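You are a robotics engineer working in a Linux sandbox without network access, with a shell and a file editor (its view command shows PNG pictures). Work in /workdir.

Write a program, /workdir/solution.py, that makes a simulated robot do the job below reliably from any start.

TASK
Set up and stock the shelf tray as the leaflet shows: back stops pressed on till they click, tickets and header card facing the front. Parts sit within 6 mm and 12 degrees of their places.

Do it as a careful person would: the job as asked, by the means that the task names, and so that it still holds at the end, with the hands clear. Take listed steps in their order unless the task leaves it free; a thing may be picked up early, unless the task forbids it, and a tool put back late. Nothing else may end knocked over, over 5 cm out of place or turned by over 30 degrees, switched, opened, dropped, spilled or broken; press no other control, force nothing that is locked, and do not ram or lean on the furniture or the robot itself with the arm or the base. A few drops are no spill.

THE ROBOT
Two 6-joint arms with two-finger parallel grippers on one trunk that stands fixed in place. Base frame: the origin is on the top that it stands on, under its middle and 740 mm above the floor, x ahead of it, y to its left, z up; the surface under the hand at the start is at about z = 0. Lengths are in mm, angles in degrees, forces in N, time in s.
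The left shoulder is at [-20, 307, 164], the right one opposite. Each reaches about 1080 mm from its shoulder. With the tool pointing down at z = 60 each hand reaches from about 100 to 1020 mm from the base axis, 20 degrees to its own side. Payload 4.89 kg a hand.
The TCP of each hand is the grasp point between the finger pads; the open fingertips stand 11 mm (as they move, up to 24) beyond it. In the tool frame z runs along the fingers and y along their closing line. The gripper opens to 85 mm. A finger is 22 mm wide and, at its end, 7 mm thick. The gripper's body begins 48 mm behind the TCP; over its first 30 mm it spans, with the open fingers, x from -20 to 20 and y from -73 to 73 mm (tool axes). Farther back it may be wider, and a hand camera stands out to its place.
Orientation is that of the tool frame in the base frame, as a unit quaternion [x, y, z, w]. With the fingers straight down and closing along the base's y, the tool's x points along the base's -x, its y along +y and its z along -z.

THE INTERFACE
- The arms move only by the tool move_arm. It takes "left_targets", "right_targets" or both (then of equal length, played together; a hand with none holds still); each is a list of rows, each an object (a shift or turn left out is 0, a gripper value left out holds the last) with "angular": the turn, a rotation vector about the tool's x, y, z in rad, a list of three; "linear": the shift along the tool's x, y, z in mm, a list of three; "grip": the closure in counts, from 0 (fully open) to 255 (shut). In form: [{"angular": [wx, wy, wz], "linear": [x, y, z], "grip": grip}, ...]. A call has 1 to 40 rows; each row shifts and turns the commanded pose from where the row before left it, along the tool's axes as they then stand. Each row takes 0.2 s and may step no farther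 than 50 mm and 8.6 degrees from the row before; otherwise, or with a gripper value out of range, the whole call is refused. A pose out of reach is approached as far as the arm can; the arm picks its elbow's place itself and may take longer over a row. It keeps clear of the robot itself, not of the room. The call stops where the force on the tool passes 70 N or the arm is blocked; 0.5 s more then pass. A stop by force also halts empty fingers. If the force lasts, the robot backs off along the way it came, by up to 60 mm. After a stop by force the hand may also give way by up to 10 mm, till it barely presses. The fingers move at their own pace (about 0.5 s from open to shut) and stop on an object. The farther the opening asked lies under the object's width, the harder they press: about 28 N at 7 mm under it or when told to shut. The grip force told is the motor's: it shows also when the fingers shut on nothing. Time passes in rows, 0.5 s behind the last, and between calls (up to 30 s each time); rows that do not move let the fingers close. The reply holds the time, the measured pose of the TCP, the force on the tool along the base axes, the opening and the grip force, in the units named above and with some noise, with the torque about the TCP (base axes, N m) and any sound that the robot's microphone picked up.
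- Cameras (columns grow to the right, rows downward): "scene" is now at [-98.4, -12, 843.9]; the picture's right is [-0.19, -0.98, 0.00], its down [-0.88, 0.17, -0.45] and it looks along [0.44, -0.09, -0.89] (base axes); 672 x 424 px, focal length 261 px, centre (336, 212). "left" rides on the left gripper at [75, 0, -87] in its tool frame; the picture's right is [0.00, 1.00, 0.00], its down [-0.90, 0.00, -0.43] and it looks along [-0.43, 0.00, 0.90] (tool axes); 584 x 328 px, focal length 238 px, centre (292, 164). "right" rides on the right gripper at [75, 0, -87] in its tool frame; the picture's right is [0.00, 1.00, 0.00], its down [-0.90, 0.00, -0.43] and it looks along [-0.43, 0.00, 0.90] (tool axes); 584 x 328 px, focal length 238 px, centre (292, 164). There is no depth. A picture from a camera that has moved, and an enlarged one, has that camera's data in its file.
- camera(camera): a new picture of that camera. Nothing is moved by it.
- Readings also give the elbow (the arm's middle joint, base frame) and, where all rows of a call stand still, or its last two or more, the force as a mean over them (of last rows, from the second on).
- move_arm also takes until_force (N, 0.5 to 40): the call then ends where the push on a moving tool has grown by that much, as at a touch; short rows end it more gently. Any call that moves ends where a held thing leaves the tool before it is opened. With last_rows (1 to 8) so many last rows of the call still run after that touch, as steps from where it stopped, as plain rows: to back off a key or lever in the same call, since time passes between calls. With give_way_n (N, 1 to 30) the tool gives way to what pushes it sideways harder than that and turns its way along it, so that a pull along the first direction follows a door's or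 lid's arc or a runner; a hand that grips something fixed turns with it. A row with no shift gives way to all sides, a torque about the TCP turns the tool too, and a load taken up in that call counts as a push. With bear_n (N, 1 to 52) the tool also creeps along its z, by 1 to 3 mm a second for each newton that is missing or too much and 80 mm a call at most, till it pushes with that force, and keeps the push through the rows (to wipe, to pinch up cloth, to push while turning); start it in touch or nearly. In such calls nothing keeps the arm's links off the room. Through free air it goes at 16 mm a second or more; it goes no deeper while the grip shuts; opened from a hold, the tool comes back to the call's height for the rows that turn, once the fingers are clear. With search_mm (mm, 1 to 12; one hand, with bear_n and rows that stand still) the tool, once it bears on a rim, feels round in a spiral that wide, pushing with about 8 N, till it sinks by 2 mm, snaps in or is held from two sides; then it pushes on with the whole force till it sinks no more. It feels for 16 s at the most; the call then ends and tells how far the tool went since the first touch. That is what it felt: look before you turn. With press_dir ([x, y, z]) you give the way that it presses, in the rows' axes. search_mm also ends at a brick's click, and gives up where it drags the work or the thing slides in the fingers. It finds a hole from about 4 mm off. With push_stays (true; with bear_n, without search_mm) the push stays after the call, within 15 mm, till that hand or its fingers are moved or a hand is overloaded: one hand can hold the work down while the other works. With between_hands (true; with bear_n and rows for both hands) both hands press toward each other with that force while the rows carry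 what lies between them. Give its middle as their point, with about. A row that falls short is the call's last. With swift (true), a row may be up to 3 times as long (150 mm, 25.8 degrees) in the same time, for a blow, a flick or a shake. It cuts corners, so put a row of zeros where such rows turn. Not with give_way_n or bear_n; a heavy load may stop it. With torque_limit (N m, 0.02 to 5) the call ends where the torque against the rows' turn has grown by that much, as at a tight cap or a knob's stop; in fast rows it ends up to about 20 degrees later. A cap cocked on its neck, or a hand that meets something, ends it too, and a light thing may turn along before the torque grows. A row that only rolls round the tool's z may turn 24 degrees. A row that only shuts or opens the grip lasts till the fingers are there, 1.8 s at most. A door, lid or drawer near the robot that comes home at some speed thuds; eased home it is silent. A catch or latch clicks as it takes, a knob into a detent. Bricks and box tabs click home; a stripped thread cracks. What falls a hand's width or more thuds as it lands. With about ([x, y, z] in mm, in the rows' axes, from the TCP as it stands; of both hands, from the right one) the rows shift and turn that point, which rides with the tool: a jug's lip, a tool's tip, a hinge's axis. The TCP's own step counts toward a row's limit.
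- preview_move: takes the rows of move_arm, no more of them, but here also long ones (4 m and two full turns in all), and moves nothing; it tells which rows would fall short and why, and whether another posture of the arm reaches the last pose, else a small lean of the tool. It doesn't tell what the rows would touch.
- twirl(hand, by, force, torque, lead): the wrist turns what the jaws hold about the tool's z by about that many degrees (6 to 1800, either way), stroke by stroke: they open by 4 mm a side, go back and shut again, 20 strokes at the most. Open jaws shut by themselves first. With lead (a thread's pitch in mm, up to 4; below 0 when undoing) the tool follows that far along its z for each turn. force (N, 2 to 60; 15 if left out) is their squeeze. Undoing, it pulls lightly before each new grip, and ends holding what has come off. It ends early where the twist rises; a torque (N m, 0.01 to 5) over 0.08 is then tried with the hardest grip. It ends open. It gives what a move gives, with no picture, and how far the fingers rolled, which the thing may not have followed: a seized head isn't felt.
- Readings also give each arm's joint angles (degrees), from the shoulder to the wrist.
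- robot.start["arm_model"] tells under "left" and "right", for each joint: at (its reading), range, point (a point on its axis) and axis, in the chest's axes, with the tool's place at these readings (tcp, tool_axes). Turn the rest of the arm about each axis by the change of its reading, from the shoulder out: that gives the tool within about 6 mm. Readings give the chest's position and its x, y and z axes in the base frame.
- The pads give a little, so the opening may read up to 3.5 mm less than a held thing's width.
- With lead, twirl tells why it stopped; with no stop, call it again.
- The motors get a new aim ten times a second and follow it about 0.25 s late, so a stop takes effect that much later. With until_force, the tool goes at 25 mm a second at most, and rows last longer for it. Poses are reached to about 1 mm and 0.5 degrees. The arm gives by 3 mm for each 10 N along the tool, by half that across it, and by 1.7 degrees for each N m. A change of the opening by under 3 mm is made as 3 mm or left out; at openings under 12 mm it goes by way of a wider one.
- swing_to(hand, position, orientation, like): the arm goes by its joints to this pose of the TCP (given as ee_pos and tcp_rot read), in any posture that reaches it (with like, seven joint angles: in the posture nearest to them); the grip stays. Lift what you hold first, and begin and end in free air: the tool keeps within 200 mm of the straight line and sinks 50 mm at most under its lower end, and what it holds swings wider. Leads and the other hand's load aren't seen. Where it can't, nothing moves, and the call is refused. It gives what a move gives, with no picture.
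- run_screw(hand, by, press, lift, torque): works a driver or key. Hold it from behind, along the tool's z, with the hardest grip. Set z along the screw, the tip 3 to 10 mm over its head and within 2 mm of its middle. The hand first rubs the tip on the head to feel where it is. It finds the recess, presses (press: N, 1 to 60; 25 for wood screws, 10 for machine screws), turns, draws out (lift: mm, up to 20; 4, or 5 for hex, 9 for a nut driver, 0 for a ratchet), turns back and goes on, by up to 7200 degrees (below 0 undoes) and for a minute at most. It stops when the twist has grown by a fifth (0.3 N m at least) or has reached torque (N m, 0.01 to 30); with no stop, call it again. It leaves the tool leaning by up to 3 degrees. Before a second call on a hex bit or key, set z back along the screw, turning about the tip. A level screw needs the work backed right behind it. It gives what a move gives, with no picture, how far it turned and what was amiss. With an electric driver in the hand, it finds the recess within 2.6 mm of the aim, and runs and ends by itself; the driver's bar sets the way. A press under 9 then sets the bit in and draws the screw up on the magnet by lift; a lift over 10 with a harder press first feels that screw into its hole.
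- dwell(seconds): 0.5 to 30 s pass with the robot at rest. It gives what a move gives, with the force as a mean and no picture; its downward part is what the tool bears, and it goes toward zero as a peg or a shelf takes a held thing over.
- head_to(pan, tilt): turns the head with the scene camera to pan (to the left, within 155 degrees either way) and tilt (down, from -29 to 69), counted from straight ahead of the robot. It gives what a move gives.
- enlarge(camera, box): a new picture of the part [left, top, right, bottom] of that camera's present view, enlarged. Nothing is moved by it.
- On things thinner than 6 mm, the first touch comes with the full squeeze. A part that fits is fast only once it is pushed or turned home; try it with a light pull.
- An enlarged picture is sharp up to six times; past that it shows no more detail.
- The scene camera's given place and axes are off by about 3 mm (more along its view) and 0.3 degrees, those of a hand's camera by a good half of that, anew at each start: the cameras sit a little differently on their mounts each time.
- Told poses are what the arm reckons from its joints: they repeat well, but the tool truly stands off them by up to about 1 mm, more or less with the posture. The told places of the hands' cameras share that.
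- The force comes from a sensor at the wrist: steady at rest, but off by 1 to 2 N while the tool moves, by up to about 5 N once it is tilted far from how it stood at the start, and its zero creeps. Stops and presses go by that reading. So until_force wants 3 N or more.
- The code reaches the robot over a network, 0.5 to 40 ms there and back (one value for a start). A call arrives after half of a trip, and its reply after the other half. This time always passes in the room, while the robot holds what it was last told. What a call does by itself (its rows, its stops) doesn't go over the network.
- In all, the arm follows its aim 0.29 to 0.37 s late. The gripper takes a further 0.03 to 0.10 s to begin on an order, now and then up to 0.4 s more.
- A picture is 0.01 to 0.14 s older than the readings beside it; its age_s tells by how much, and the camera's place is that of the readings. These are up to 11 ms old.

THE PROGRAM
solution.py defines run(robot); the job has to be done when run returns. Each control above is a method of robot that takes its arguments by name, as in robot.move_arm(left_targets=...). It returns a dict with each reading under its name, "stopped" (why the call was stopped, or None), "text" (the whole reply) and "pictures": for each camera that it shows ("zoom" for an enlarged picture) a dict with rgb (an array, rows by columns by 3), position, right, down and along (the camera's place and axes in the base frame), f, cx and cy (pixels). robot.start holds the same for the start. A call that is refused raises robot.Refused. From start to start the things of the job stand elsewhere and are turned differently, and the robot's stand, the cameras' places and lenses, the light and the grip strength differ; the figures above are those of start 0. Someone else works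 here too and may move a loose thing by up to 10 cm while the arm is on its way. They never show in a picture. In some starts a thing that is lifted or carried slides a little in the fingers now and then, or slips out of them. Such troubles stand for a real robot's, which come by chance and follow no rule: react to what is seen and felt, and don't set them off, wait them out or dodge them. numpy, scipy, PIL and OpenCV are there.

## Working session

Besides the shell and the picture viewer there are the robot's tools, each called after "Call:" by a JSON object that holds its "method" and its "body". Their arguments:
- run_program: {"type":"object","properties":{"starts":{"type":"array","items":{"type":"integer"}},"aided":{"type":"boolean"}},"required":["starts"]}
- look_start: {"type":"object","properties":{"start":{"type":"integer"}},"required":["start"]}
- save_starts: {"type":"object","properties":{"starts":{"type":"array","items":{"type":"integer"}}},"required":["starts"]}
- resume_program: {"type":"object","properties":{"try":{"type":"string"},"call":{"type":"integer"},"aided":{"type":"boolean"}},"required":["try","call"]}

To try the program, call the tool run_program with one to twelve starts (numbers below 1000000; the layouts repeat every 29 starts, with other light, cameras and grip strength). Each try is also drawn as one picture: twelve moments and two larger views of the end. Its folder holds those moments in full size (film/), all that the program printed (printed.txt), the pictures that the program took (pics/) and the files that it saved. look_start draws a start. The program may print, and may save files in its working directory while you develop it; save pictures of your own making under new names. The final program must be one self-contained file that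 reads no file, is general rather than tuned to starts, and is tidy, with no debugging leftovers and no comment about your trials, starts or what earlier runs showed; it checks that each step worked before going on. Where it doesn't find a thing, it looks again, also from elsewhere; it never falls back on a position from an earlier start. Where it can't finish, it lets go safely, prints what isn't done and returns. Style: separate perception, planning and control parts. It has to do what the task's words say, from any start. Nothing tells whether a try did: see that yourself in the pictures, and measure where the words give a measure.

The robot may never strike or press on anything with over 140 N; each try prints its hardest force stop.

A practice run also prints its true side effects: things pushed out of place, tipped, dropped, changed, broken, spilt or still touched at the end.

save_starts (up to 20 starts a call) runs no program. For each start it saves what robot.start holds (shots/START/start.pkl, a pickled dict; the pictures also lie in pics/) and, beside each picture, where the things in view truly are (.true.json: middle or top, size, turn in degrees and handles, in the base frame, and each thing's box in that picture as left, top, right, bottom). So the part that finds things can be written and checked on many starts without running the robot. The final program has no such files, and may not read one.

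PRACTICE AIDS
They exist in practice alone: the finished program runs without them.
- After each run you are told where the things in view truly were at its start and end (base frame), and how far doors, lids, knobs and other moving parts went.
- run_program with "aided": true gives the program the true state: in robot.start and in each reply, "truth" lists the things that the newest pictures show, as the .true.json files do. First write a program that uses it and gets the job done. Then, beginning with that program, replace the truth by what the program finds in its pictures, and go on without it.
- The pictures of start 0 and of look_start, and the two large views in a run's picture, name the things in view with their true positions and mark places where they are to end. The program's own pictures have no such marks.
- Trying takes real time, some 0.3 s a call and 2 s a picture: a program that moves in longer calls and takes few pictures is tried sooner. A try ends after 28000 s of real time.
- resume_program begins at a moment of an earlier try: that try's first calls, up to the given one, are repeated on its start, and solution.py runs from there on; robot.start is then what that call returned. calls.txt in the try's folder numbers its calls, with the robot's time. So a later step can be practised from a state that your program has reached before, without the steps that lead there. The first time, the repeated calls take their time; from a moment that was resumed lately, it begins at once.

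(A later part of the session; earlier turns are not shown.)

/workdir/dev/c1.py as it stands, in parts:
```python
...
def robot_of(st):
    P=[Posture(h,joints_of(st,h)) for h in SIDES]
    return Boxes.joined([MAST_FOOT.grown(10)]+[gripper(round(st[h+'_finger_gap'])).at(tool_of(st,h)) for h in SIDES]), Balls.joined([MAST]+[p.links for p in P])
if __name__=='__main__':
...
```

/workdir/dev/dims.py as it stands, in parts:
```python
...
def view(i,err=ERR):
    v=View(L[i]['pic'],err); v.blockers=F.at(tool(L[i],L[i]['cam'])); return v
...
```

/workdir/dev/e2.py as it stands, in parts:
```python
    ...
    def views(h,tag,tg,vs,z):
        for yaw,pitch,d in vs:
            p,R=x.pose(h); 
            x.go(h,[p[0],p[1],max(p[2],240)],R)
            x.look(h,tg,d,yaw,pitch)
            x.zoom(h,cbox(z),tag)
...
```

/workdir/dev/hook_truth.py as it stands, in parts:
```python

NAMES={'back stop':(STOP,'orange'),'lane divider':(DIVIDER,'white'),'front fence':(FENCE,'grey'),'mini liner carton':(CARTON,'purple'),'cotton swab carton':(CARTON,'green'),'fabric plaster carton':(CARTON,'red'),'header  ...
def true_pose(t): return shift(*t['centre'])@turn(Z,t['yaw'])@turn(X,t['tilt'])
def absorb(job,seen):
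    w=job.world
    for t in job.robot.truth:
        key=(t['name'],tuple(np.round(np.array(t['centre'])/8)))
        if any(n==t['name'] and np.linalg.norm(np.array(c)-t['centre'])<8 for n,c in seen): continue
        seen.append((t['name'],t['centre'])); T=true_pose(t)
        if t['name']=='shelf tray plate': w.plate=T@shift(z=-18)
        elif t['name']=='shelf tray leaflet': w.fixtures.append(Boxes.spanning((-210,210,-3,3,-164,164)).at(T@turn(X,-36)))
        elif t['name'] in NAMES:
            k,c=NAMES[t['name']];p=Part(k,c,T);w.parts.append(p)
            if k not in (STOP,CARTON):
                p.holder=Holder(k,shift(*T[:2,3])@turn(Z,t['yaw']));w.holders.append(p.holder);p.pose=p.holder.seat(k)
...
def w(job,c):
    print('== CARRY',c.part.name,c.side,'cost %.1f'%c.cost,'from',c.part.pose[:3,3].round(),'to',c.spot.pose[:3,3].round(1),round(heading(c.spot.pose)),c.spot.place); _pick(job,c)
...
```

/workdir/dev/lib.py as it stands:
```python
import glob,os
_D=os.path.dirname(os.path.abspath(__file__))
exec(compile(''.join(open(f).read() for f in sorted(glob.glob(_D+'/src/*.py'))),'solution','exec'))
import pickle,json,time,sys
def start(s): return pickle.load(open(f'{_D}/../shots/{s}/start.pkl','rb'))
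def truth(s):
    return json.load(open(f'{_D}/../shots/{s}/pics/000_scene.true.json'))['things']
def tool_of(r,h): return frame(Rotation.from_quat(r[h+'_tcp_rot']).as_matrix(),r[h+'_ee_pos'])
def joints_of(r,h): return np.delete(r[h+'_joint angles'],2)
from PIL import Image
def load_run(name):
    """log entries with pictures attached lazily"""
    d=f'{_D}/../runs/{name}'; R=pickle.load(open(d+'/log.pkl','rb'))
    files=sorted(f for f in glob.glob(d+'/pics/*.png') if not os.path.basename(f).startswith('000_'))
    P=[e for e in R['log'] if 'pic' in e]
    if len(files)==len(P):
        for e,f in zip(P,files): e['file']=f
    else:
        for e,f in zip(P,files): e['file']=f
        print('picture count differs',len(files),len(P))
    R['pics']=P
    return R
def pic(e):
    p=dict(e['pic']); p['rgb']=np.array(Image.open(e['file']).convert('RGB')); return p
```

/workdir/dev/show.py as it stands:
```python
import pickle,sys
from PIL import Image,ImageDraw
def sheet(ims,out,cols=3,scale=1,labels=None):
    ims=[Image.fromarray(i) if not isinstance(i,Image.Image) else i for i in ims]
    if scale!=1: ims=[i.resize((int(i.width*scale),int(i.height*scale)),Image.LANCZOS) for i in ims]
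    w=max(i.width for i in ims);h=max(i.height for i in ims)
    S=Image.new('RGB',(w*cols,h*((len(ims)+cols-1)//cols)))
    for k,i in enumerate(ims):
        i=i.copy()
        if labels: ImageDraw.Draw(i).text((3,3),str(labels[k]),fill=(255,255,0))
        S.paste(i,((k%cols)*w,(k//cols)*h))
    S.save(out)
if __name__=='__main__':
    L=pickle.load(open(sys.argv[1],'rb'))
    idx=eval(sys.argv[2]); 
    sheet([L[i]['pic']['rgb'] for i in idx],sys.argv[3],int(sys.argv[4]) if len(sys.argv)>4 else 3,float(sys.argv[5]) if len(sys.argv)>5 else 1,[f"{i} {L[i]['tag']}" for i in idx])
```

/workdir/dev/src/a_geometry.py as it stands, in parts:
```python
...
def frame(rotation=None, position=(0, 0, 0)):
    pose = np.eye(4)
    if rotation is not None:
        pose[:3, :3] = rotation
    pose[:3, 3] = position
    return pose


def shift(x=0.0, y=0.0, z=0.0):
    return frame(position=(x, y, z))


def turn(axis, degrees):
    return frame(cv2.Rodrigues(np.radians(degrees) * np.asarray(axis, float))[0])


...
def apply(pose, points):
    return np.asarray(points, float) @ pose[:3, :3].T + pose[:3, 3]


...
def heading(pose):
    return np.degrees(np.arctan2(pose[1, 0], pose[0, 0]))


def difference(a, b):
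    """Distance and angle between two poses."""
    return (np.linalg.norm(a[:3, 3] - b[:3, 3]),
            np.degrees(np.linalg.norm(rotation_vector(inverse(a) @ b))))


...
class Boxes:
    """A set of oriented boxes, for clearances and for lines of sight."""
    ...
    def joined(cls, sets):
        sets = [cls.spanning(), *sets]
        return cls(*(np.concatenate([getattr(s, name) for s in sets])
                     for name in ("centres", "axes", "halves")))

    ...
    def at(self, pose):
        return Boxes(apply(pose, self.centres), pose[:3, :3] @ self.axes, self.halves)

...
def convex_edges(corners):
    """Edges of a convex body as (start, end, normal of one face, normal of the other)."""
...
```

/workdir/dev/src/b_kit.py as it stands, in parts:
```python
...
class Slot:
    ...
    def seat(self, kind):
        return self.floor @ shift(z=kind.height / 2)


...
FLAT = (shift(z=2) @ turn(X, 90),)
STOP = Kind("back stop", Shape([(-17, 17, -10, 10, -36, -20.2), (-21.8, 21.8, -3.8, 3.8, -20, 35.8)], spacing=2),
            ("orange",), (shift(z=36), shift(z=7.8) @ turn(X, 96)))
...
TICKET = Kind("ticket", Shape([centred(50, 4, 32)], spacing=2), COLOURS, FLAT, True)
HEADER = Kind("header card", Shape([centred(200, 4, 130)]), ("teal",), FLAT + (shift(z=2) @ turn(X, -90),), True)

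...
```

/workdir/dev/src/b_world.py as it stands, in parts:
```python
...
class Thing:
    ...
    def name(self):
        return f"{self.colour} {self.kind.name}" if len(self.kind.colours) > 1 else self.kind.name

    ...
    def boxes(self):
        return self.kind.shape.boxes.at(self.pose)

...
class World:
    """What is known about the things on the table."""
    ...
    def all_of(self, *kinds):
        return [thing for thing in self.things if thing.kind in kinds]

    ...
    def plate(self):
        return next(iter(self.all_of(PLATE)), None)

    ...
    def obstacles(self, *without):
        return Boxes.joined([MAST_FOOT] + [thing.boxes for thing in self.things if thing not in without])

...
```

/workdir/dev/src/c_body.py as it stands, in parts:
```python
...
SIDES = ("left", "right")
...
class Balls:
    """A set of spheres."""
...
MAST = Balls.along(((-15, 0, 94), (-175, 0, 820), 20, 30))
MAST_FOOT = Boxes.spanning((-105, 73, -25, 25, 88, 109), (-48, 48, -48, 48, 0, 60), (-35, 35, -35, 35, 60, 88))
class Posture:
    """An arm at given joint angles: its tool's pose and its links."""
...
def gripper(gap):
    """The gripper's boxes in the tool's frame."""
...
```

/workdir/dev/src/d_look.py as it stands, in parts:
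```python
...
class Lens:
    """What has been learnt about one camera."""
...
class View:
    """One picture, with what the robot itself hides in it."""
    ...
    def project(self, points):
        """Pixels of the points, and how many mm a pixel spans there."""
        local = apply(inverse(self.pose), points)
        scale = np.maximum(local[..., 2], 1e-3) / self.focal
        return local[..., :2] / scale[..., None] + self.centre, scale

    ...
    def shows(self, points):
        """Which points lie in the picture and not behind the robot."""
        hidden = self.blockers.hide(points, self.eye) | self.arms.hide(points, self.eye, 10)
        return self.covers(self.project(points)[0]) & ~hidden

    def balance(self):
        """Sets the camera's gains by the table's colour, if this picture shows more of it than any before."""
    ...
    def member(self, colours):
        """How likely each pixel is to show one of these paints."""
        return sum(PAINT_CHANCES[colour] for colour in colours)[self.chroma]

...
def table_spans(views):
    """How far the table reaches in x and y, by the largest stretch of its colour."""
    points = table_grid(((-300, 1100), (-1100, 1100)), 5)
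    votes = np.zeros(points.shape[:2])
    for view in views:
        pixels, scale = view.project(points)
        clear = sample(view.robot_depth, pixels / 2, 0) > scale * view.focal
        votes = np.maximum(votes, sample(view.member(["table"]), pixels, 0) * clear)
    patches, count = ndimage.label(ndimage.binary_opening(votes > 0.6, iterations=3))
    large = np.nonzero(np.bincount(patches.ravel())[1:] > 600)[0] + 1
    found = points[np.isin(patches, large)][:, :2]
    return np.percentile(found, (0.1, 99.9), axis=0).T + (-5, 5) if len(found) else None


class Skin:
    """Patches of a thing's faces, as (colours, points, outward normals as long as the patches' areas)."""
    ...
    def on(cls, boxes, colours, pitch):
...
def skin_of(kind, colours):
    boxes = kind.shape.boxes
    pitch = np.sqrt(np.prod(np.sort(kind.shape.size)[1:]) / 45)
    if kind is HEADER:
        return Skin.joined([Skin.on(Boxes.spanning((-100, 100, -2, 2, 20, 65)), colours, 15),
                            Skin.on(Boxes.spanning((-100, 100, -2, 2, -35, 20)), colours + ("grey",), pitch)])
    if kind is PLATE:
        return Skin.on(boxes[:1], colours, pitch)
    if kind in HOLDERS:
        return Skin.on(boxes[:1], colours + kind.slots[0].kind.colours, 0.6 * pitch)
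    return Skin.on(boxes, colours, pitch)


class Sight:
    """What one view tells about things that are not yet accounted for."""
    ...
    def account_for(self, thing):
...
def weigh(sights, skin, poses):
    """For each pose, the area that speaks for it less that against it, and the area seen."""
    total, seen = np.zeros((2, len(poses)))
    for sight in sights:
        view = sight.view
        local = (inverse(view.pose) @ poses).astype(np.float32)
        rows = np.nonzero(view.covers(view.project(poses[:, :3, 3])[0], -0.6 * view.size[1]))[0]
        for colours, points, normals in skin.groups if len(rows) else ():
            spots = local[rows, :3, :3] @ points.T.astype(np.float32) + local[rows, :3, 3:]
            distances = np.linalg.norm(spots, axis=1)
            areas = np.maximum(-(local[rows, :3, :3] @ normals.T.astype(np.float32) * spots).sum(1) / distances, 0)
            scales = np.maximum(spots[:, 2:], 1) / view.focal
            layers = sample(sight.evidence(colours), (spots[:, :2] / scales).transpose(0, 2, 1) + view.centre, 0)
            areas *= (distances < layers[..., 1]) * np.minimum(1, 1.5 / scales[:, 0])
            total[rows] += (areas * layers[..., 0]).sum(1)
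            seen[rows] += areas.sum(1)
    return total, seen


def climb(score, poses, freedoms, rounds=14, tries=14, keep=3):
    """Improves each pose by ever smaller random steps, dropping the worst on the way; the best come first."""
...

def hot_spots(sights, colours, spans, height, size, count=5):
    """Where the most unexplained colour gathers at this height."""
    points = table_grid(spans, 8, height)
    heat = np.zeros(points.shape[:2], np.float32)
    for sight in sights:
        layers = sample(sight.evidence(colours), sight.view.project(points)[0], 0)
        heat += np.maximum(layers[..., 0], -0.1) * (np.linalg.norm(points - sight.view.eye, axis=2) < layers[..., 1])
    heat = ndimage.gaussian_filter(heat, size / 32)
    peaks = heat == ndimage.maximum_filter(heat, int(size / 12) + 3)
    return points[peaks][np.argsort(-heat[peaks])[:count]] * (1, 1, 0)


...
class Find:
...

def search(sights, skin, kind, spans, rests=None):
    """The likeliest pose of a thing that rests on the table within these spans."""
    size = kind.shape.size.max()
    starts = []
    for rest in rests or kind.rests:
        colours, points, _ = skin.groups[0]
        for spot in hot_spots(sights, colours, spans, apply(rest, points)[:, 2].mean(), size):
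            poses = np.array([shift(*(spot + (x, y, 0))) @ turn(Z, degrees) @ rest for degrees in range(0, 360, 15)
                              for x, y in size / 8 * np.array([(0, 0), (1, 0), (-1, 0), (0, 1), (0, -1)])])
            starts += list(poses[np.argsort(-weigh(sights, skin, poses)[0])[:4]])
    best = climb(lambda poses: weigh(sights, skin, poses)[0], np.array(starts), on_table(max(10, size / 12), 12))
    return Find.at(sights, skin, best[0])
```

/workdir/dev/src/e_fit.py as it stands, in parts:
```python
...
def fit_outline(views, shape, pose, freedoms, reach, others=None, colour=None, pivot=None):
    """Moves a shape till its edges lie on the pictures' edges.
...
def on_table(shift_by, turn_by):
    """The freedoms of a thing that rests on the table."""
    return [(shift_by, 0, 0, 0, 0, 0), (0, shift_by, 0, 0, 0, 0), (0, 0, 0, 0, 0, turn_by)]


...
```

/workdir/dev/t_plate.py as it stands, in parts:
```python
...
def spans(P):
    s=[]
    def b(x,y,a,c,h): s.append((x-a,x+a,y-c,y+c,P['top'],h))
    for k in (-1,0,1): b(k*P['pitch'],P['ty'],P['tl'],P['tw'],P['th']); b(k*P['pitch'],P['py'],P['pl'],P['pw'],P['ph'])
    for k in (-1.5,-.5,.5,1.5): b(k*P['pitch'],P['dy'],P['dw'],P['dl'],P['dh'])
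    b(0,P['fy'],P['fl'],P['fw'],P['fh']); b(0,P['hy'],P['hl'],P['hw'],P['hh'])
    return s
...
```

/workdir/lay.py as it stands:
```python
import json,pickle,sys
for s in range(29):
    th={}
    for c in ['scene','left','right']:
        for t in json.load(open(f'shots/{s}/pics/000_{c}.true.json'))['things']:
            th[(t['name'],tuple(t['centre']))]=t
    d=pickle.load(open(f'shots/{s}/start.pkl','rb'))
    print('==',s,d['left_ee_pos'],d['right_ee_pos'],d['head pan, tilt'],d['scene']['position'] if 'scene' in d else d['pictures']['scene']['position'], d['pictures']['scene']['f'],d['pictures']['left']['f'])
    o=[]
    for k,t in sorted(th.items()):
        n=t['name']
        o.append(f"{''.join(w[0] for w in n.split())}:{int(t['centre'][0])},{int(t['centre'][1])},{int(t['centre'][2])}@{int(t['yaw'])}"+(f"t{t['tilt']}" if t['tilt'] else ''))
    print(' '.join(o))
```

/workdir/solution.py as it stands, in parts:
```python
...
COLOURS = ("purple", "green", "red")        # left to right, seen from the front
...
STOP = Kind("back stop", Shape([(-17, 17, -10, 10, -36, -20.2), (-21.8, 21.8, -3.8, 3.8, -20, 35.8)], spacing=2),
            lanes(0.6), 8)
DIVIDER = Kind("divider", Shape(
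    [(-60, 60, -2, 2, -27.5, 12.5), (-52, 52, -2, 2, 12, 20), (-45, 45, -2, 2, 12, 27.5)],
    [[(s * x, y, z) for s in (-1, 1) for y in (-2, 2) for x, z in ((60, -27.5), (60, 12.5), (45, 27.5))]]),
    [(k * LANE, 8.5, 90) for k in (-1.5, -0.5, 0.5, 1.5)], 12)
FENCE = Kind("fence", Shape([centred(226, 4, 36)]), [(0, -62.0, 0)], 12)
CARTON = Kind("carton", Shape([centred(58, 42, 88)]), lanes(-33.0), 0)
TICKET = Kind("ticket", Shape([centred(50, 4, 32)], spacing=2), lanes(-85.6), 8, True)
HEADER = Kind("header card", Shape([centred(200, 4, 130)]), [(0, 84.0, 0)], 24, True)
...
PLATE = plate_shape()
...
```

```bash
cd /workdir/dev && cat > src/e_stock.py <<'EOF'


ON_THE_TABLE = ([(LEAFLET, "grey", 1), (STOCK_BOX, "yellow", 2), (PLATE, "grey", 1), (HOLDERS[0], "wood", 1)]
                + [(CARTON, colour, 1) for colour in COLOURS] + [(kind, "wood", 1) for kind in HOLDERS[1:]]
                + [(STOP, "orange", 3)])


def loaded_skin(thing, riders):
    """The skin of a thing together with what sits in it, given as (kind, colours, pose on the thing)."""
    return Skin.joined([skin_of(kind, colours).at(pose) for kind, colours, pose in riders]
                       + [skin_of(thing.kind, (thing.colour,))])


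def refine(views, world, thing, reach):
    """Fits a thing that rests on the table or in a slot to the edges in the views."""
    degrees = min(12, np.degrees(2 * reach / thing.kind.shape.size[:2].max()))
    return fit_outline(views, thing.kind.shape, thing.pose, on_table(reach, degrees), 1.6 * reach,
                       world.obstacles(thing), None if thing.kind is PLATE else (thing.colour,))


def orient_plate(views, world, plate):
    """The plate's colour is the same either way round, but its slots are not."""
    fits = [refine(views, world, Thing(PLATE, plate.colour, plate.pose @ turn(Z, degrees)), 10) for degrees in (0, 180)]
    return max(fits, key=lambda fit: fit.support).pose


def take_stock(views, world):
    """Adds to the world what the views show and it lacks."""
    sights = [Sight(view, world) for view in views]

    def add(thing):
        world.things.append(thing)
        for sight in sights:
            sight.account_for(thing)

    for kind, colour, count in ON_THE_TABLE:
        while sum(thing.colour == colour for thing in world.all_of(kind)) < count:
            thing = Thing(kind, colour, frame())
            load = [(slot.kind, slot.kind.colours, slot.seat(slot.kind)) for slot in kind.slots if kind in HOLDERS]
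            find = search(sights, loaded_skin(thing, load), kind, world.table)
            if not find.sure:
                break
            thing.pose = find.pose
            if kind is PLATE:
                thing.pose = orient_plate(views, world, thing)
            parts = []
            for slot in kind.slots if kind in HOLDERS else ():
                pose = thing.pose @ slot.seat(slot.kind)
                paint = max(slot.kind.colours, key=lambda c: Find.at(sights, skin_of(slot.kind, (c,)), pose).share)
                parts.append(Thing(slot.kind, paint, pose, thing, slot))
            for new in [thing] + parts:
                add(new)
EOF
cat >> lib.py <<'EOF'
def robot_of(st):
    P=[Posture(h,joints_of(st,h)) for h in SIDES]
    return Boxes.joined([MAST_FOOT]+[gripper(round(st[h+'_finger_gap'])).at(tool_of(st,h)) for h in SIDES]), Balls.joined([MAST]+[p.links for p in P])
NAMES={'back stop':(STOP,'orange'),'lane divider':(DIVIDER,'grey'),'front fence':(FENCE,'grey'),'mini liner carton':(CARTON,'purple'),'cotton swab carton':(CARTON,'green'),'fabric plaster carton':(CARTON,'red'),'header card':(HEADER,'teal'),**{c+' price ticket':(TICKET,c) for c in COLOURS},
 'shelf tray plate':(PLATE,'grey'),'shelf tray leaflet':(LEAFLET,'grey'),'ticket card box':(STOCK_BOX,'yellow'),'card holder':(HOLDERS[0],'wood'),'divider holder':(HOLDERS[1],'wood'),'fence holder':(HOLDERS[2],'wood'),'ticket holder':(HOLDERS[3],'wood')}
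def true_pose(t):
    T=shift(*t['centre'])@turn(Z,t['yaw'])@turn(X,t['tilt'])
    if NAMES[t['name']][0] in (PLATE,LEAFLET,STOCK_BOX)+HOLDERS: T[2,3]=0
    return T
def merged(lists):
    th=[]
    for t in (t for l in lists for t in l):
        if t['name'] in NAMES and not any(u['name']==t['name'] and np.linalg.norm(np.array(u['centre'])-t['centre'])<20 for u in th): th.append(t)
    return th
def compare(world,th,quiet=False):
    out=[];worst=0
    for t in th:
        k,c=NAMES[t['name']];T=true_pose(t)
        m=min((x for x in world.things if x.kind is k and x.colour==c),key=lambda x:np.linalg.norm(x.pose[:3,3]-T[:3,3]),default=None)
        if m is None: out.append(f'MISS {c} {k.name}');continue
        d=np.linalg.norm(m.pose[:3,3]-T[:3,3]); a=min(difference(m.pose@turn(Z,f),T)[1] for f in ((0,) if k in (PLATE,LEAFLET) else (0,180)))
        if d>8 or a>8 or not quiet: out.append(f"{'BAD ' if d>8 or a>8 else ''}{m.name.replace(' ','_')}:{d:.0f}/{a:.0f}")
    return ' '.join(out)
def draw(view,things,scale=1):
    im=cv2.resize(view.rgb,None,fx=scale,fy=scale,interpolation=cv2.INTER_CUBIC).copy()
    for t in things:
        for body in t.kind.shape.bodies:
            for a,b,_,_ in convex_edges(body):
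                p,s=view.project(apply(t.pose,[a,b]))
                if s.min()>0.02 and np.abs(p).max()<5000: cv2.line(im,tuple((p[0]*scale*4-2).astype(int)),tuple((p[1]*scale*4-2).astype(int)),(0,255,255),1,cv2.LINE_AA,2)
    return im
def views_of(R,entries,errors=False):
    L={c:Lens(R['errors'][c] if errors else np.zeros(6)) for c in ('scene','left','right')}
    for e in R['pics']:
        if e['pic']['f']<345 and ('survey' in e['tag'] or 'calib' in e['tag']): View(pic(e),L[e['side']],*robot_of(e['state'])).balance()
    return [View(pic(e),L[e['side']],*robot_of(e['state'])) for e in entries]
EOF
cat > s1.py <<'EOF'
from lib import *
import lib
from show import sheet
_s=lib.search
def srch(sights,skin,kind,*a,**k):
    t=time.time();f=_s(sights,skin,kind,*a,**k); log.append(f'{kind.name[:9]} {f.share:.2f}/{f.looks:.1f}/{time.time()-t:.1f}s'); return f
lib.search=srch
for s in eval(sys.argv[1]):
    R=load_run(f'014_start{s}');E=[e for e in R['pics'] if 'survey' in e['tag']]
    t0=time.time();V=views_of(R,E);w=World();log=[]
    w.table=table_spans(V);take_stock(V,w)
    print(s,w.table.round().tolist(),f'{time.time()-t0:.0f}s',compare(w,merged(e['truth'] for e in R['pics'] if 'survey' in e['tag'] or 'calib' in e['tag'])));print('    ',' | '.join(log),flush=True)
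sheet([draw(v,w.things) for v in V[:1]+V[7:12]],'/tmp/s.png',3)
EOF
python3 s1.py 2,3,5,10,12,17,26,8
```

```text
2 [[-50.0, 815.0], [-755.0, 650.0]] 15s plate:5/1 divider:6/0 divider:6/0 divider:6/0 divider:6/0 BAD fence:298/24 header_card:2/1 green_carton:2/3 MISS green ticket BAD red_carton:6/10 MISS red ticket back_stop:5/4 back_stop:7/2 back_stop:4/2 divider_holder:5/0 MISS purple ticket purple_carton:2/0 BAD fence_holder:298/24
     leaflet 0.54/4.2/0.3s | stock box 0.58/1.7/0.4s | stock box 0.58/1.1/0.5s | plate 0.84/4.9/0.4s | header ca 0.65/4.6/1.2s | carton 0.78/2.0/1.2s | carton 0.77/4.4/1.2s | carton 0.81/6.5/1.1s | divider h 0.78/7.6/1.4s | fence hol 0.92/2.8/1.0s | ticket ho 0.26/1.9/1.4s | back stop 0.85/5.7/0.6s | back stop 0.84/5.6/0.6s | back stop 0.75/5.2/0.6s
3 [[-55.0, 815.0], [-805.0, 605.0]] 13s plate:5/0 divider:1/0 divider:1/0 divider:1/0 divider:2/0 BAD fence:176/11 header_card:2/1 purple_carton:3/3 MISS purple ticket green_carton:5/1 MISS green ticket BAD red_carton:30/91 MISS red ticket back_stop:5/1 back_stop:4/7 back_stop:5/1 BAD red_carton:33/90 BAD fence_holder:176/11 divider_holder:1/0
     leaflet 0.24/5.2/0.4s | stock box 0.63/1.6/0.6s | stock box 0.68/0.9/0.5s | plate 0.96/11.5/0.4s | header ca 0.77/4.8/1.2s | carton 0.75/2.4/0.8s | carton 0.70/2.7/0.8s | carton 0.49/3.9/0.8s | divider h 0.77/8.0/1.1s | fence hol 0.92/3.8/0.7s | ticket ho 0.13/2.1/0.9s | back stop 0.92/7.2/0.4s | back stop 0.89/6.5/0.4s | back stop 0.91/6.3/0.4s
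5 [[-60.0, 795.0], [-1095.0, 800.0]] 10s plate:3/0 divider:1/0 divider:1/0 divider:1/0 divider:1/0 BAD fence:135/15 BAD header_card:10/0 purple_carton:2/3 MISS purple ticket green_carton:5/1 MISS green ticket red_carton:6/1 MISS red ticket back_stop:2/6 back_stop:2/3 back_stop:4/4
     leaflet 0.69/1.7/0.3s | stock box 0.59/1.4/0.3s | stock box 0.69/1.1/0.3s | plate 0.97/10.0/0.3s | header ca 0.80/3.4/0.6s | carton 0.96/4.5/0.8s | carton 0.88/5.5/0.7s | carton 0.95/5.3/0.8s | divider h 0.73/5.8/1.0s | fence hol 0.90/3.6/0.6s | ticket ho 0.68/0.4/0.7s | back stop 0.92/5.5/0.4s | back stop 0.91/3.5/0.4s | back stop 0.95/2.0/0.3s
10 [[-105.0, 755.0], [-705.0, 705.0]] 10s plate:1/0 divider:1/2 divider:1/2 divider:2/2 divider:4/2 BAD fence:109/3 header_card:4/0 purple_carton:6/1 MISS purple ticket BAD green_carton:9/5 MISS green ticket red_carton:3/0 MISS red ticket back_stop:1/1 back_stop:1/1 back_stop:1/0 BAD green_carton:35/3
     leaflet 0.31/5.5/0.4s | stock box 0.62/1.7/0.4s | stock box 0.52/1.7/0.4s | plate 0.97/9.4/0.3s | header ca 0.71/5.3/0.7s | carton 0.94/1.9/0.8s | carton 0.66/1.8/0.7s | carton 0.92/6.4/0.8s | divider h 0.73/5.0/1.0s | fence hol 0.79/5.6/0.7s | ticket ho 0.13/2.0/0.9s | back stop 0.99/7.6/0.4s | back stop 0.98/6.0/0.4s | back stop 0.91/5.2/0.4s
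12 [[-65.0, 800.0], [-905.0, 510.0]] 12s BAD plate:8/0 divider:5/0 divider:6/0 divider:6/0 divider:6/0 BAD fence:182/5 header_card:6/1 purple_carton:1/3 MISS purple ticket green_carton:7/2 MISS green ticket red_carton:5/5 MISS red ticket back_stop:5/0 back_stop:5/0 back_stop:4/3 BAD fence_holder:182/5 divider_holder:5/0 MISS wood ticket holder
     leaflet 0.25/5.0/0.4s | stock box 0.64/1.7/0.4s | stock box 0.59/0.8/0.4s | plate 0.96/11.8/0.3s | header ca 0.80/4.0/0.8s | carton 0.77/3.0/0.9s | carton 0.85/1.5/0.9s | carton 0.86/2.4/0.8s | divider h 0.69/8.0/1.0s | fence hol 0.92/5.6/0.7s | ticket ho 0.15/2.1/1.1s | back stop 0.93/6.5/0.6s | back stop 0.92/5.7/0.6s | back stop 0.78/5.0/0.5s
17 [[-65.0, 795.0], [-705.0, 700.0]] 11s plate:3/0 divider:3/1 divider:3/1 divider:4/1 divider:4/1 BAD fence:321/70 header_card:4/0 purple_carton:6/7 MISS purple ticket green_carton:4/2 MISS green ticket red_carton:5/4 MISS red ticket BAD back_stop:4/168 back_stop:2/0 back_stop:2/3
     leaflet 0.35/4.2/0.3s | stock box 0.71/1.5/0.3s | stock box 0.61/1.3/0.3s | plate 0.74/4.9/0.2s | header ca 0.82/5.5/0.9s | carton 0.88/3.0/1.0s | carton 0.86/3.6/0.8s | carton 0.95/6.0/0.8s | divider h 0.82/5.9/1.1s | fence hol 0.89/2.7/1.0s | ticket ho 0.28/1.5/1.1s | back stop 0.90/4.8/0.4s | back stop 0.91/4.4/0.4s | back stop 0.87/4.2/0.4s
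26 [[-60.0, 805.0], [-1100.0, 905.0]] 14s plate:8/0 divider:3/0 divider:3/0 divider:3/0 divider:3/0 fence:4/1 header_card:3/0 purple_carton:5/2 BAD purple_ticket:875/8 green_carton:4/0 BAD green_ticket:876/8 red_carton:4/3 MISS red ticket back_stop:2/5 back_stop:6/0 back_stop:4/1 fence_holder:4/1 divider_holder:3/0
     leaflet 0.82/3.6/0.5s | stock box 0.52/1.6/0.6s | stock box 0.68/0.5/0.5s | plate 0.96/10.5/0.4s | header ca 0.72/6.0/1.1s | carton 0.85/5.3/1.1s | carton 0.83/6.2/1.2s | carton 0.86/4.7/1.2s | divider h 0.75/5.2/1.1s | fence hol 0.70/8.4/0.7s | ticket ho 0.46/0.7/0.7s | back stop 0.95/4.7/0.5s | back stop 0.98/2.6/0.4s | back stop 0.96/1.7/0.5s
8 [[-60.0, 810.0], [-1090.0, 905.0]] 12s BAD plate:10/180 divider:2/1 divider:2/1 divider:1/1 divider:2/1 BAD fence:691/88 header_card:4/1 purple_carton:3/1 MISS purple ticket green_carton:6/1 MISS green ticket red_carton:3/3 MISS red ticket back_stop:2/1 back_stop:2/1 back_stop:3/0 BAD fence_holder:691/88 MISS wood ticket holder divider_holder:2/1
     leaflet 0.28/4.8/0.3s | stock box 0.60/1.4/0.3s | stock box 0.65/0.8/0.3s | plate 0.96/11.1/0.3s | header ca 0.71/6.3/1.0s | carton 0.92/2.6/1.2s | carton 0.77/3.7/0.9s | carton 0.95/5.5/0.9s | divider h 0.82/5.2/1.2s | fence hol 0.84/4.6/0.7s | ticket ho 0.16/2.3/0.8s | back stop 0.98/3.1/0.4s | back stop 0.98/2.1/0.3s | back stop 0.96/1.9/0.3s
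```

```bash
cd /workdir/dev && cat >> lib.py <<'EOF'
PAL=dict(table=(90,60,40),wood=(230,170,60),grey=(220,220,220),orange=(255,110,0),red=(255,0,40),purple=(160,60,255),green=(0,220,0),teal=(0,200,220),yellow=(255,255,0))
def classes(v): return sum(v.member([c])[...,None]*np.array(PAL[c]) for c in PAINTS).astype(np.uint8)
EOF
cat > s2.py <<'EOF'
from lib import *
from show import sheet
ims=[]
for s,i in ((8,0),(8,5),(8,8),(3,5),(12,5),(10,10)):
    R=load_run(f'014_start{s}');E=[e for e in R['pics'] if 'survey' in e['tag']]
    v=views_of(R,[E[i]])[0]; print(v.lens.gains,v.lens.table_seen)
    ims+=[np.clip(v.rgb*v.lens.gains,0,255).astype(np.uint8),classes(v)]
sheet(ims,'/tmp/s.png',4,.75)
EOF
python3 s2.py
```

```text
[1.3227862  1.34146341 1.36900079] 912
[1.3227862  1.34146341 1.36900079] 912
[1.21980676 1.19565217 1.18505779] 962
[1.08689459 1.01851852 1.00468165] 919
[1.05872296 0.99099099 0.98863636] 947
[1.2397217  1.1827957  1.17284545] 907
```

View /tmp/s.png

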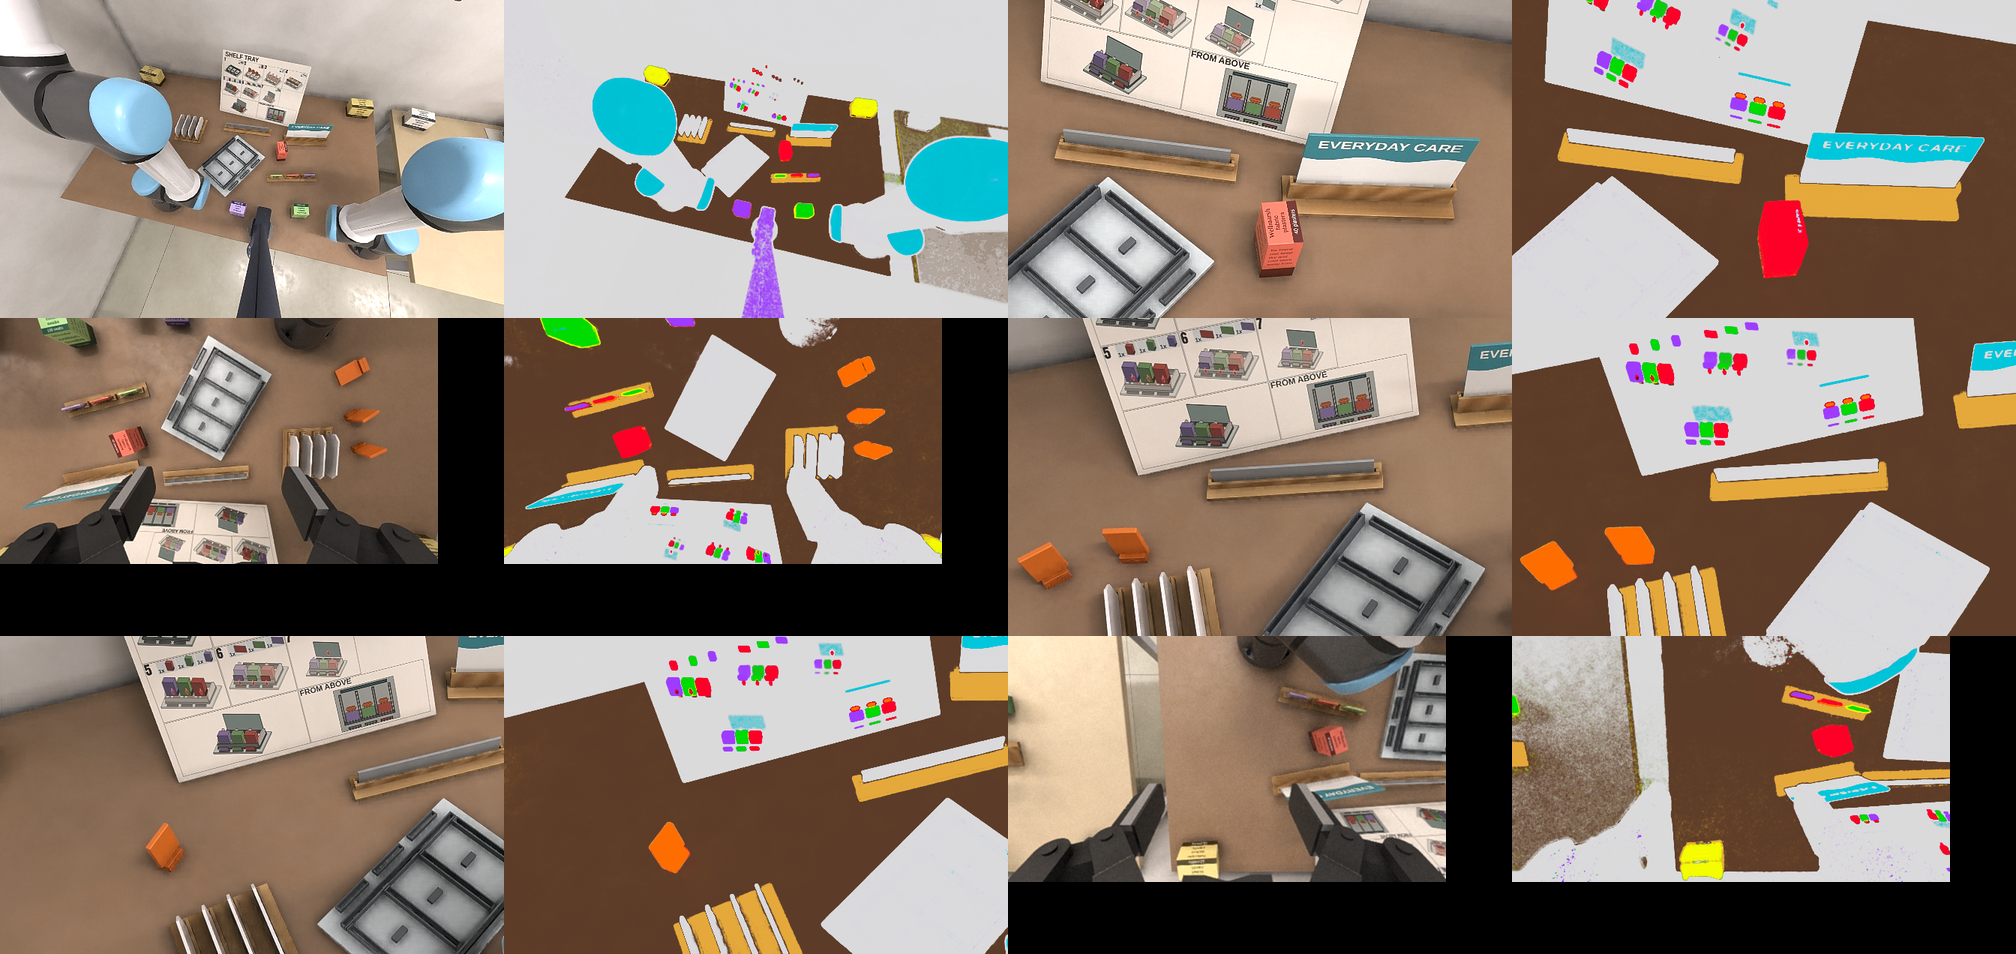

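```bash
cd /workdir/dev && python3 - <<'EOF'
p='src/d_look.py'
s=open(p).read()
s=s.replace("seen[rows] += areas.sum(1)","seen[rows] += (areas * np.abs(layers[..., 0])).sum(1)")
s=s.replace('"""For each pose, the area that speaks for it less that against it, and the area seen."""','"""For each pose, the area that speaks for it less that against it, and the sum of both."""')
s=s.replace("colours, points, _ = skin.groups[0]\n","colours, points, _ = max(skin.groups, key=lambda group: np.linalg.norm(group[2], axis=1).sum())\n")
s=s.replace('''    patches, count = ndimage.label(ndimage.binary_opening(votes > 0.6, iterations=3))
    large = np.nonzero(np.bincount(patches.ravel())[1:] > 600)[0] + 1
    found = points[np.isin(patches, large)][:, :2]
''','''    patches, _ = ndimage.label(ndimage.binary_opening(votes > 0.6, iterations=3))
    found = points[np.isin(patches, patches[(patches > 0) & (np.abs(points[..., 1]) < 450)])][:, :2]
''')
s=s.replace('by the largest stretch of its colour','by the stretch of its colour that lies between the arms')
s=s.replace("heat += np.maximum(layers[..., 0], -0.1)","heat += np.maximum(layers[..., 0], -0.03)")
s=s.replace("count=5):","count=6):")
open(p,'w').write(s)
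EOF
sed -i 's/f.share:.2f}/f.share:.2f}/; s/print(s,w.table.round().tolist(),/print(s,w.table.round().tolist(),[(t.pose[:2,3].round().tolist(),round(heading(t.pose))) for t in w.all_of(LEAFLET)],/; s/or .calib. in e\[.tag.\])))/or "calib" in e["tag"]),True))/' s1.py; python3 s1.py 2,3,5,10,12,17,26,8; python3 ../lay.py 2>/dev/null | head -0; python3 -c "
from lib import *
for s in (2,3,5,10,12,17,26,8): print(s,[(t['centre'],t['yaw']) for t in truth(s) if 'leaf' in t['name']])"
```

```text
2 [[-50.0, 815.0], [-755.0, 650.0]] [([448.0, -60.0], -33)] 14s BAD plate:58/91 BAD fence:322/60 BAD green_ticket:8/3 BAD red_carton:5/9 BAD fence_holder:322/60
     leaflet 0.47/5.0/0.2s | stock box 0.94/1.0/0.6s | stock box 0.88/0.7/0.7s | plate 0.78/4.1/0.5s | header ca 0.77/3.8/1.1s | carton 0.89/1.8/1.0s | carton 0.88/3.9/1.0s | carton 0.90/6.1/1.0s | divider h 0.86/5.4/1.3s | fence hol 0.95/2.8/0.8s | ticket ho 0.43/4.1/1.2s | back stop 0.91/5.2/0.5s | back stop 0.87/4.9/0.6s | back stop 0.89/4.6/0.5s
3 [[-55.0, 815.0], [-805.0, 605.0]] [] 14s BAD fence:174/11 BAD red_carton:30/91 BAD red_carton:33/90 BAD fence_holder:174/11
     leaflet 0.26/4.7/0.3s | stock box 0.96/1.1/0.5s | stock box 0.93/0.6/0.5s | plate 0.99/11.2/0.3s | header ca 0.86/4.3/1.0s | carton 0.87/2.1/1.0s | carton 0.86/2.2/1.1s | carton 0.53/3.6/1.0s | divider h 0.87/7.1/1.6s | fence hol 0.97/3.6/1.2s | ticket ho 0.65/3.4/1.4s | back stop 0.98/6.7/0.5s | back stop 0.93/6.2/0.5s | back stop 0.95/6.0/0.5s
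5 [[-60.0, 795.0], [-605.0, 800.0]] [] 13s BAD fence:171/1
     leaflet 0.26/4.4/0.3s | stock box 0.89/0.9/0.4s | stock box 0.95/0.8/0.4s | plate 1.00/9.7/0.3s | header ca 0.90/3.1/1.0s | carton 0.99/4.4/0.9s | carton 0.97/5.0/0.9s | carton 0.99/5.1/1.0s | divider h 0.84/5.1/1.4s | fence hol 0.91/3.8/0.8s | ticket ho 0.90/4.1/1.1s | back stop 0.97/5.2/0.4s | back stop 0.97/3.3/0.4s | back stop 1.00/1.9/0.4s
10 [[-105.0, 755.0], [-705.0, 705.0]] [] 14s BAD fence:110/3 BAD green_carton:34/7
     leaflet 0.35/4.9/0.3s | stock box 0.93/1.2/0.4s | stock box 0.90/1.0/0.4s | plate 1.00/9.2/0.3s | header ca 0.84/4.5/1.1s | carton 0.98/1.8/1.1s | carton 0.72/1.5/0.9s | carton 0.98/6.0/0.9s | divider h 0.83/4.3/1.3s | fence hol 0.90/4.9/0.8s | ticket ho 0.61/5.3/1.2s | back stop 1.00/7.5/0.6s | back stop 1.00/5.9/0.6s | back stop 0.96/4.9/0.6s
12 [[-65.0, 800.0], [-905.0, 510.0]] [] 17s BAD fence:182/5 MISS purple ticket MISS green ticket MISS red ticket BAD fence_holder:182/5 MISS wood ticket holder
     leaflet 0.27/4.8/0.4s | stock box 0.96/1.1/0.5s | stock box 0.85/0.5/0.5s | plate 0.99/11.4/0.4s | header ca 0.89/3.6/1.4s | carton 0.87/2.6/1.4s | carton 0.96/1.3/1.4s | carton 0.95/2.2/1.3s | divider h 0.81/6.8/1.5s | fence hol 0.97/5.3/0.7s | ticket ho 0.30/6.3/1.7s | back stop 0.98/6.2/0.7s | back stop 0.95/5.5/0.7s | back stop 0.88/4.5/0.7s
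17 [[-65.0, 795.0], [-705.0, 700.0]] [] 14s BAD fence:156/19 BAD back_stop:4/168
     leaflet 0.32/4.6/0.4s | stock box 0.97/1.1/0.6s | stock box 0.90/0.9/0.4s | plate 1.00/9.8/0.3s | header ca 0.91/5.0/1.2s | carton 0.94/2.8/0.9s | carton 0.96/3.2/0.9s | carton 0.99/5.7/0.9s | divider h 0.92/6.8/1.2s | fence hol 0.98/3.0/1.2s | ticket ho 0.77/5.1/1.6s | back stop 0.95/4.6/0.5s | back stop 0.97/4.1/0.5s | back stop 0.94/4.2/0.5s
26 [[-60.0, 805.0], [-505.0, 905.0]] [] 14s BAD divider:265/78 BAD divider:281/78 BAD divider:299/78 BAD divider:320/78 BAD purple_ticket:9/1 BAD divider_holder:328/78
     leaflet 0.35/4.6/0.4s | stock box 0.88/1.0/0.4s | stock box 0.97/0.4/0.4s | plate 0.99/10.2/0.3s | header ca 0.83/5.2/1.0s | carton 0.93/4.8/1.2s | carton 0.92/5.6/1.3s | carton 0.96/4.2/1.0s | divider h 0.93/4.4/1.3s | fence hol 0.81/7.2/0.9s | ticket ho 0.86/7.4/1.3s | back stop 0.99/4.5/0.5s | back stop 1.00/2.6/0.5s | back stop 1.00/1.7/0.5s
8 [[-60.0, 810.0], [-510.0, 905.0]] [] 15s BAD plate:12/180 BAD fence:129/8 BAD fence_holder:129/8
     leaflet 0.29/4.3/0.4s | stock box 0.91/0.9/0.5s | stock box 0.87/0.5/0.5s | plate 0.99/10.8/0.3s | header ca 0.83/5.4/1.0s | carton 0.97/2.5/1.2s | carton 0.88/3.3/1.2s | carton 0.99/5.3/1.2s | divider h 0.89/4.7/1.5s | fence hol 0.92/3.8/0.8s | ticket ho 0.87/6.7/1.3s | back stop 1.00/3.1/0.6s | back stop 1.00/2.1/0.7s | back stop 1.00/1.9/0.7s
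2 [([645.0, 15.0, 133.0], -95.0)]
3 []
5 [([670.0, 203.0, 133.0], -93.0)]
10 []
12 [([659.0, -123.0, 133.0], -92.0)]
17 [([667.0, 74.0, 133.0], -95.0)]
26 []
8 []
```

```bash
cd /workdir/dev && python3 - <<'EOF'
p='src/d_look.py'
s=open(p).read()
i=s.index('def search(')
s=s[:i]+'''def search(sights, skin, kind, spans, rests=None):
    """The likeliest pose of a thing that rests on the table within these spans."""
    size, starts = kind.shape.size.max(), []
    colours, points, _ = max(skin.groups, key=lambda group: np.linalg.norm(group[2], axis=1).sum())
    for rest in rests or kind.rests:
        heights = apply(rest, points)[:, 2]
        x, y, z = apply(rest, points[heights <= np.median(heights) + 4]).mean(0)
        for spot in hot_spots(sights, colours, spans, z, size):
            poses = np.array([shift(*spot) @ turn(Z, degrees) @ shift(*(size / 8 * np.array(step) - (x, y))) @ rest
                              for degrees in range(0, 360, 15) for step in ((0, 0), (1, 0), (-1, 0), (0, 1), (0, -1))])
            starts += list(poses[np.argsort(-weigh(sights, skin, poses)[0])[:4]])
    best = climb(lambda poses: weigh(sights, skin, poses)[0], np.array(starts), on_table(max(10, size / 12), 12))
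    return Find.at(sights, skin, best[0])
'''
s=s.replace("return Skin.on(boxes[:1], colours, pitch)\n    if kind in HOLDERS","return Skin.on(boxes[[0, -1]], colours, pitch)\n    if kind in HOLDERS")
open(p,'w').write(s)
p='src/e_stock.py'
s=open(p).read()
i=s.index('def orient_plate');j=s.index('def take_stock')
s=s[:i]+'''def best_views(views, thing, count):
    """The views that show the most of a thing, and the most sharply."""
    points = apply(thing.pose, thing.kind.shape.outline.points[::9])
    return sorted(views, key=lambda v: -(v.shows(points) / np.maximum(v.project(points)[1], 1)).sum())[:count]


def orient_plate(views, world, plate):
    """The plate's colour is the same either way round, but its slots are not."""
    views = best_views(views, plate, 3)
    ways = [[refine([view], world, Thing(PLATE, plate.colour, plate.pose @ turn(Z, degrees)), 12) for view in views]
            for degrees in (0, 180)]
    fits = max(ways, key=lambda fits: sum(fit.support for fit in fits))
    return max(fits, key=lambda fit: fit.support).pose


'''+s[j:]
s=s.replace("world.obstacles(thing), None","world.obstacles(thing), None")
open(p,'w').write(s)
EOF
cat > s1.py <<'EOF'
from lib import *
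import lib
from show import sheet
_s=lib.search
def srch(sights,skin,kind,*a,**k):
    t=time.time();f=_s(sights,skin,kind,*a,**k); log.append(f'{kind.name[:7]} {f.share:.2f}/{f.looks:.1f}'); return f
lib.search=srch
_r=lib.refine
def rf(*a):
    f=_r(*a); log.append(f'({f.support:.2f})'); return f
lib.refine=rf
for s in eval(sys.argv[1]):
    R=load_run(f'014_start{s}');E=[e for e in R['pics'] if 'survey' in e['tag']]
    if len(sys.argv)>2: E=E[eval(sys.argv[2])]
    t0=time.time();V=views_of(R,E);w=World();log=[]
    w.table=table_spans(V);take_stock(V,w)
    print(s,w.table.round().tolist(),[(t.pose[:2,3].round().tolist(),round(heading(t.pose))) for t in w.all_of(LEAFLET)],f'{time.time()-t0:.0f}s',compare(w,merged(e['truth'] for e in R['pics'] if 'survey' in e['tag']),True));print('    ',' '.join(log),flush=True)
sheet([draw(v,w.things) for v in V[:1]+V[7:12]],'/tmp/s.png',3)
EOF
python3 s1.py 2,3,5,10,12,17,26,8
```

```text
2 [[-50.0, 815.0], [-755.0, 650.0]] [([447.0, -57.0], -33)] 16s BAD fence:323/61 BAD green_ticket:8/3
     leaflet 0.47/5.1 stock b 0.94/1.0 stock b 0.90/0.7 plate 0.94/3.8 (0.54) (0.69) (0.67) (0.75) (0.79) (0.79) header  0.78/3.8 carton 0.89/1.8 carton 0.88/3.9 carton 0.90/6.0 divider 0.87/5.3 fence h 0.95/2.8 ticket  0.44/4.1 back st 0.91/5.2 back st 0.87/4.9 back st 0.89/4.6
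3 [[-55.0, 815.0], [-805.0, 605.0]] [] 12s BAD fence:175/10 BAD red_carton:30/91 BAD red_carton:33/90
     leaflet 0.23/5.3 stock b 0.96/1.1 stock b 0.93/0.6 plate 0.99/10.1 (0.59) (0.66) (0.69) (0.80) (0.78) (0.70) header  0.87/4.3 carton 0.87/2.1 carton 0.85/2.2 carton 0.53/3.6 divider 0.87/7.1 fence h 0.97/3.6 ticket  0.65/3.4 back st 0.98/6.7 back st 0.93/6.2 back st 0.95/6.0
5 [[-60.0, 795.0], [-605.0, 800.0]] [] 15s BAD fence:171/1 BAD header_card:8/0
     leaflet 0.21/5.8 stock b 0.90/0.9 stock b 0.94/0.8 plate 1.00/8.9 (0.71) (0.72) (0.75) (0.55) (0.57) (0.69) header  0.90/3.1 carton 0.99/4.4 carton 0.97/5.0 carton 0.98/5.2 divider 0.84/5.1 fence h 0.91/3.8 ticket  0.90/4.1 back st 0.96/5.3 back st 0.97/3.3 back st 0.99/1.9
10 [[-105.0, 755.0], [-705.0, 705.0]] [([338.0, 2.0], 172)] 12s BAD fence:195/45 BAD green_carton:9/4 BAD green_carton:35/2
     leaflet 0.36/4.6 stock b 0.93/1.2 stock b 0.90/1.0 plate 0.93/2.1 (0.51) (0.71) (0.73) (0.42) (0.79) (0.59) header  0.85/3.9 carton 1.00/1.8 carton 0.72/1.6 carton 0.98/4.8 divider 0.83/4.3 fence h 0.89/2.8 ticket  0.68/4.5 back st 1.00/7.5 back st 1.00/5.9 back st 0.99/4.8
12 [[-65.0, 800.0], [-905.0, 510.0]] [([639.0, -137.0], -92)] 13s BAD plate:9/0
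     leaflet 0.99/3.5 stock b 0.97/1.1 stock b 0.88/0.5 plate 0.99/10.3 (0.75) (0.78) (0.76) (0.64) (0.63) (0.65) header  0.88/3.4 carton 0.87/2.6 carton 0.97/1.3 carton 0.97/2.2 divider 0.80/6.8 fence h 0.80/8.0 ticket  0.70/2.0 back st 0.98/6.1 back st 0.95/5.5 back st 0.88/4.5
17 [[-65.0, 795.0], [-705.0, 700.0]] [] 13s BAD fence:155/20 BAD back_stop:4/168
     leaflet 0.26/6.4 stock b 0.96/1.1 stock b 0.90/0.9 plate 1.00/8.8 (0.77) (0.78) (0.79) (0.64) (0.67) (0.68) header  0.91/4.9 carton 0.94/2.8 carton 0.97/3.2 carton 0.99/5.7 divider 0.93/6.8 fence h 0.98/3.0 ticket  0.77/5.1 back st 0.95/4.6 back st 0.97/4.1 back st 0.94/4.2
26 [[-60.0, 805.0], [-505.0, 905.0]] [([622.0, 287.0], -89)] 13s BAD plate:9/0 BAD purple_ticket:9/1
     leaflet 1.00/3.0 stock b 0.88/1.0 stock b 0.96/0.4 plate 0.99/9.2 (0.55) (0.51) (0.62) (0.50) (0.48) (0.54) header  0.83/5.2 carton 0.93/4.8 carton 0.92/5.6 carton 0.96/4.2 divider 0.88/4.4 fence h 0.84/7.1 ticket  0.86/7.4 back st 0.99/4.5 back st 1.00/2.6 back st 1.00/1.7
8 [[-60.0, 810.0], [-510.0, 905.0]] [] 19s BAD fence:130/8
     leaflet 0.29/4.6 stock b 0.94/0.9 stock b 0.94/0.5 plate 0.99/9.8 (0.64) (0.62) (0.65) (0.77) (0.80) (0.77) header  0.83/5.4 carton 0.97/2.5 carton 0.88/3.3 carton 0.99/5.3 divider 0.89/4.8 fence h 0.92/3.8 ticket  0.86/6.7 back st 1.00/3.1 back st 1.00/2.1 back st 1.00/1.9
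```

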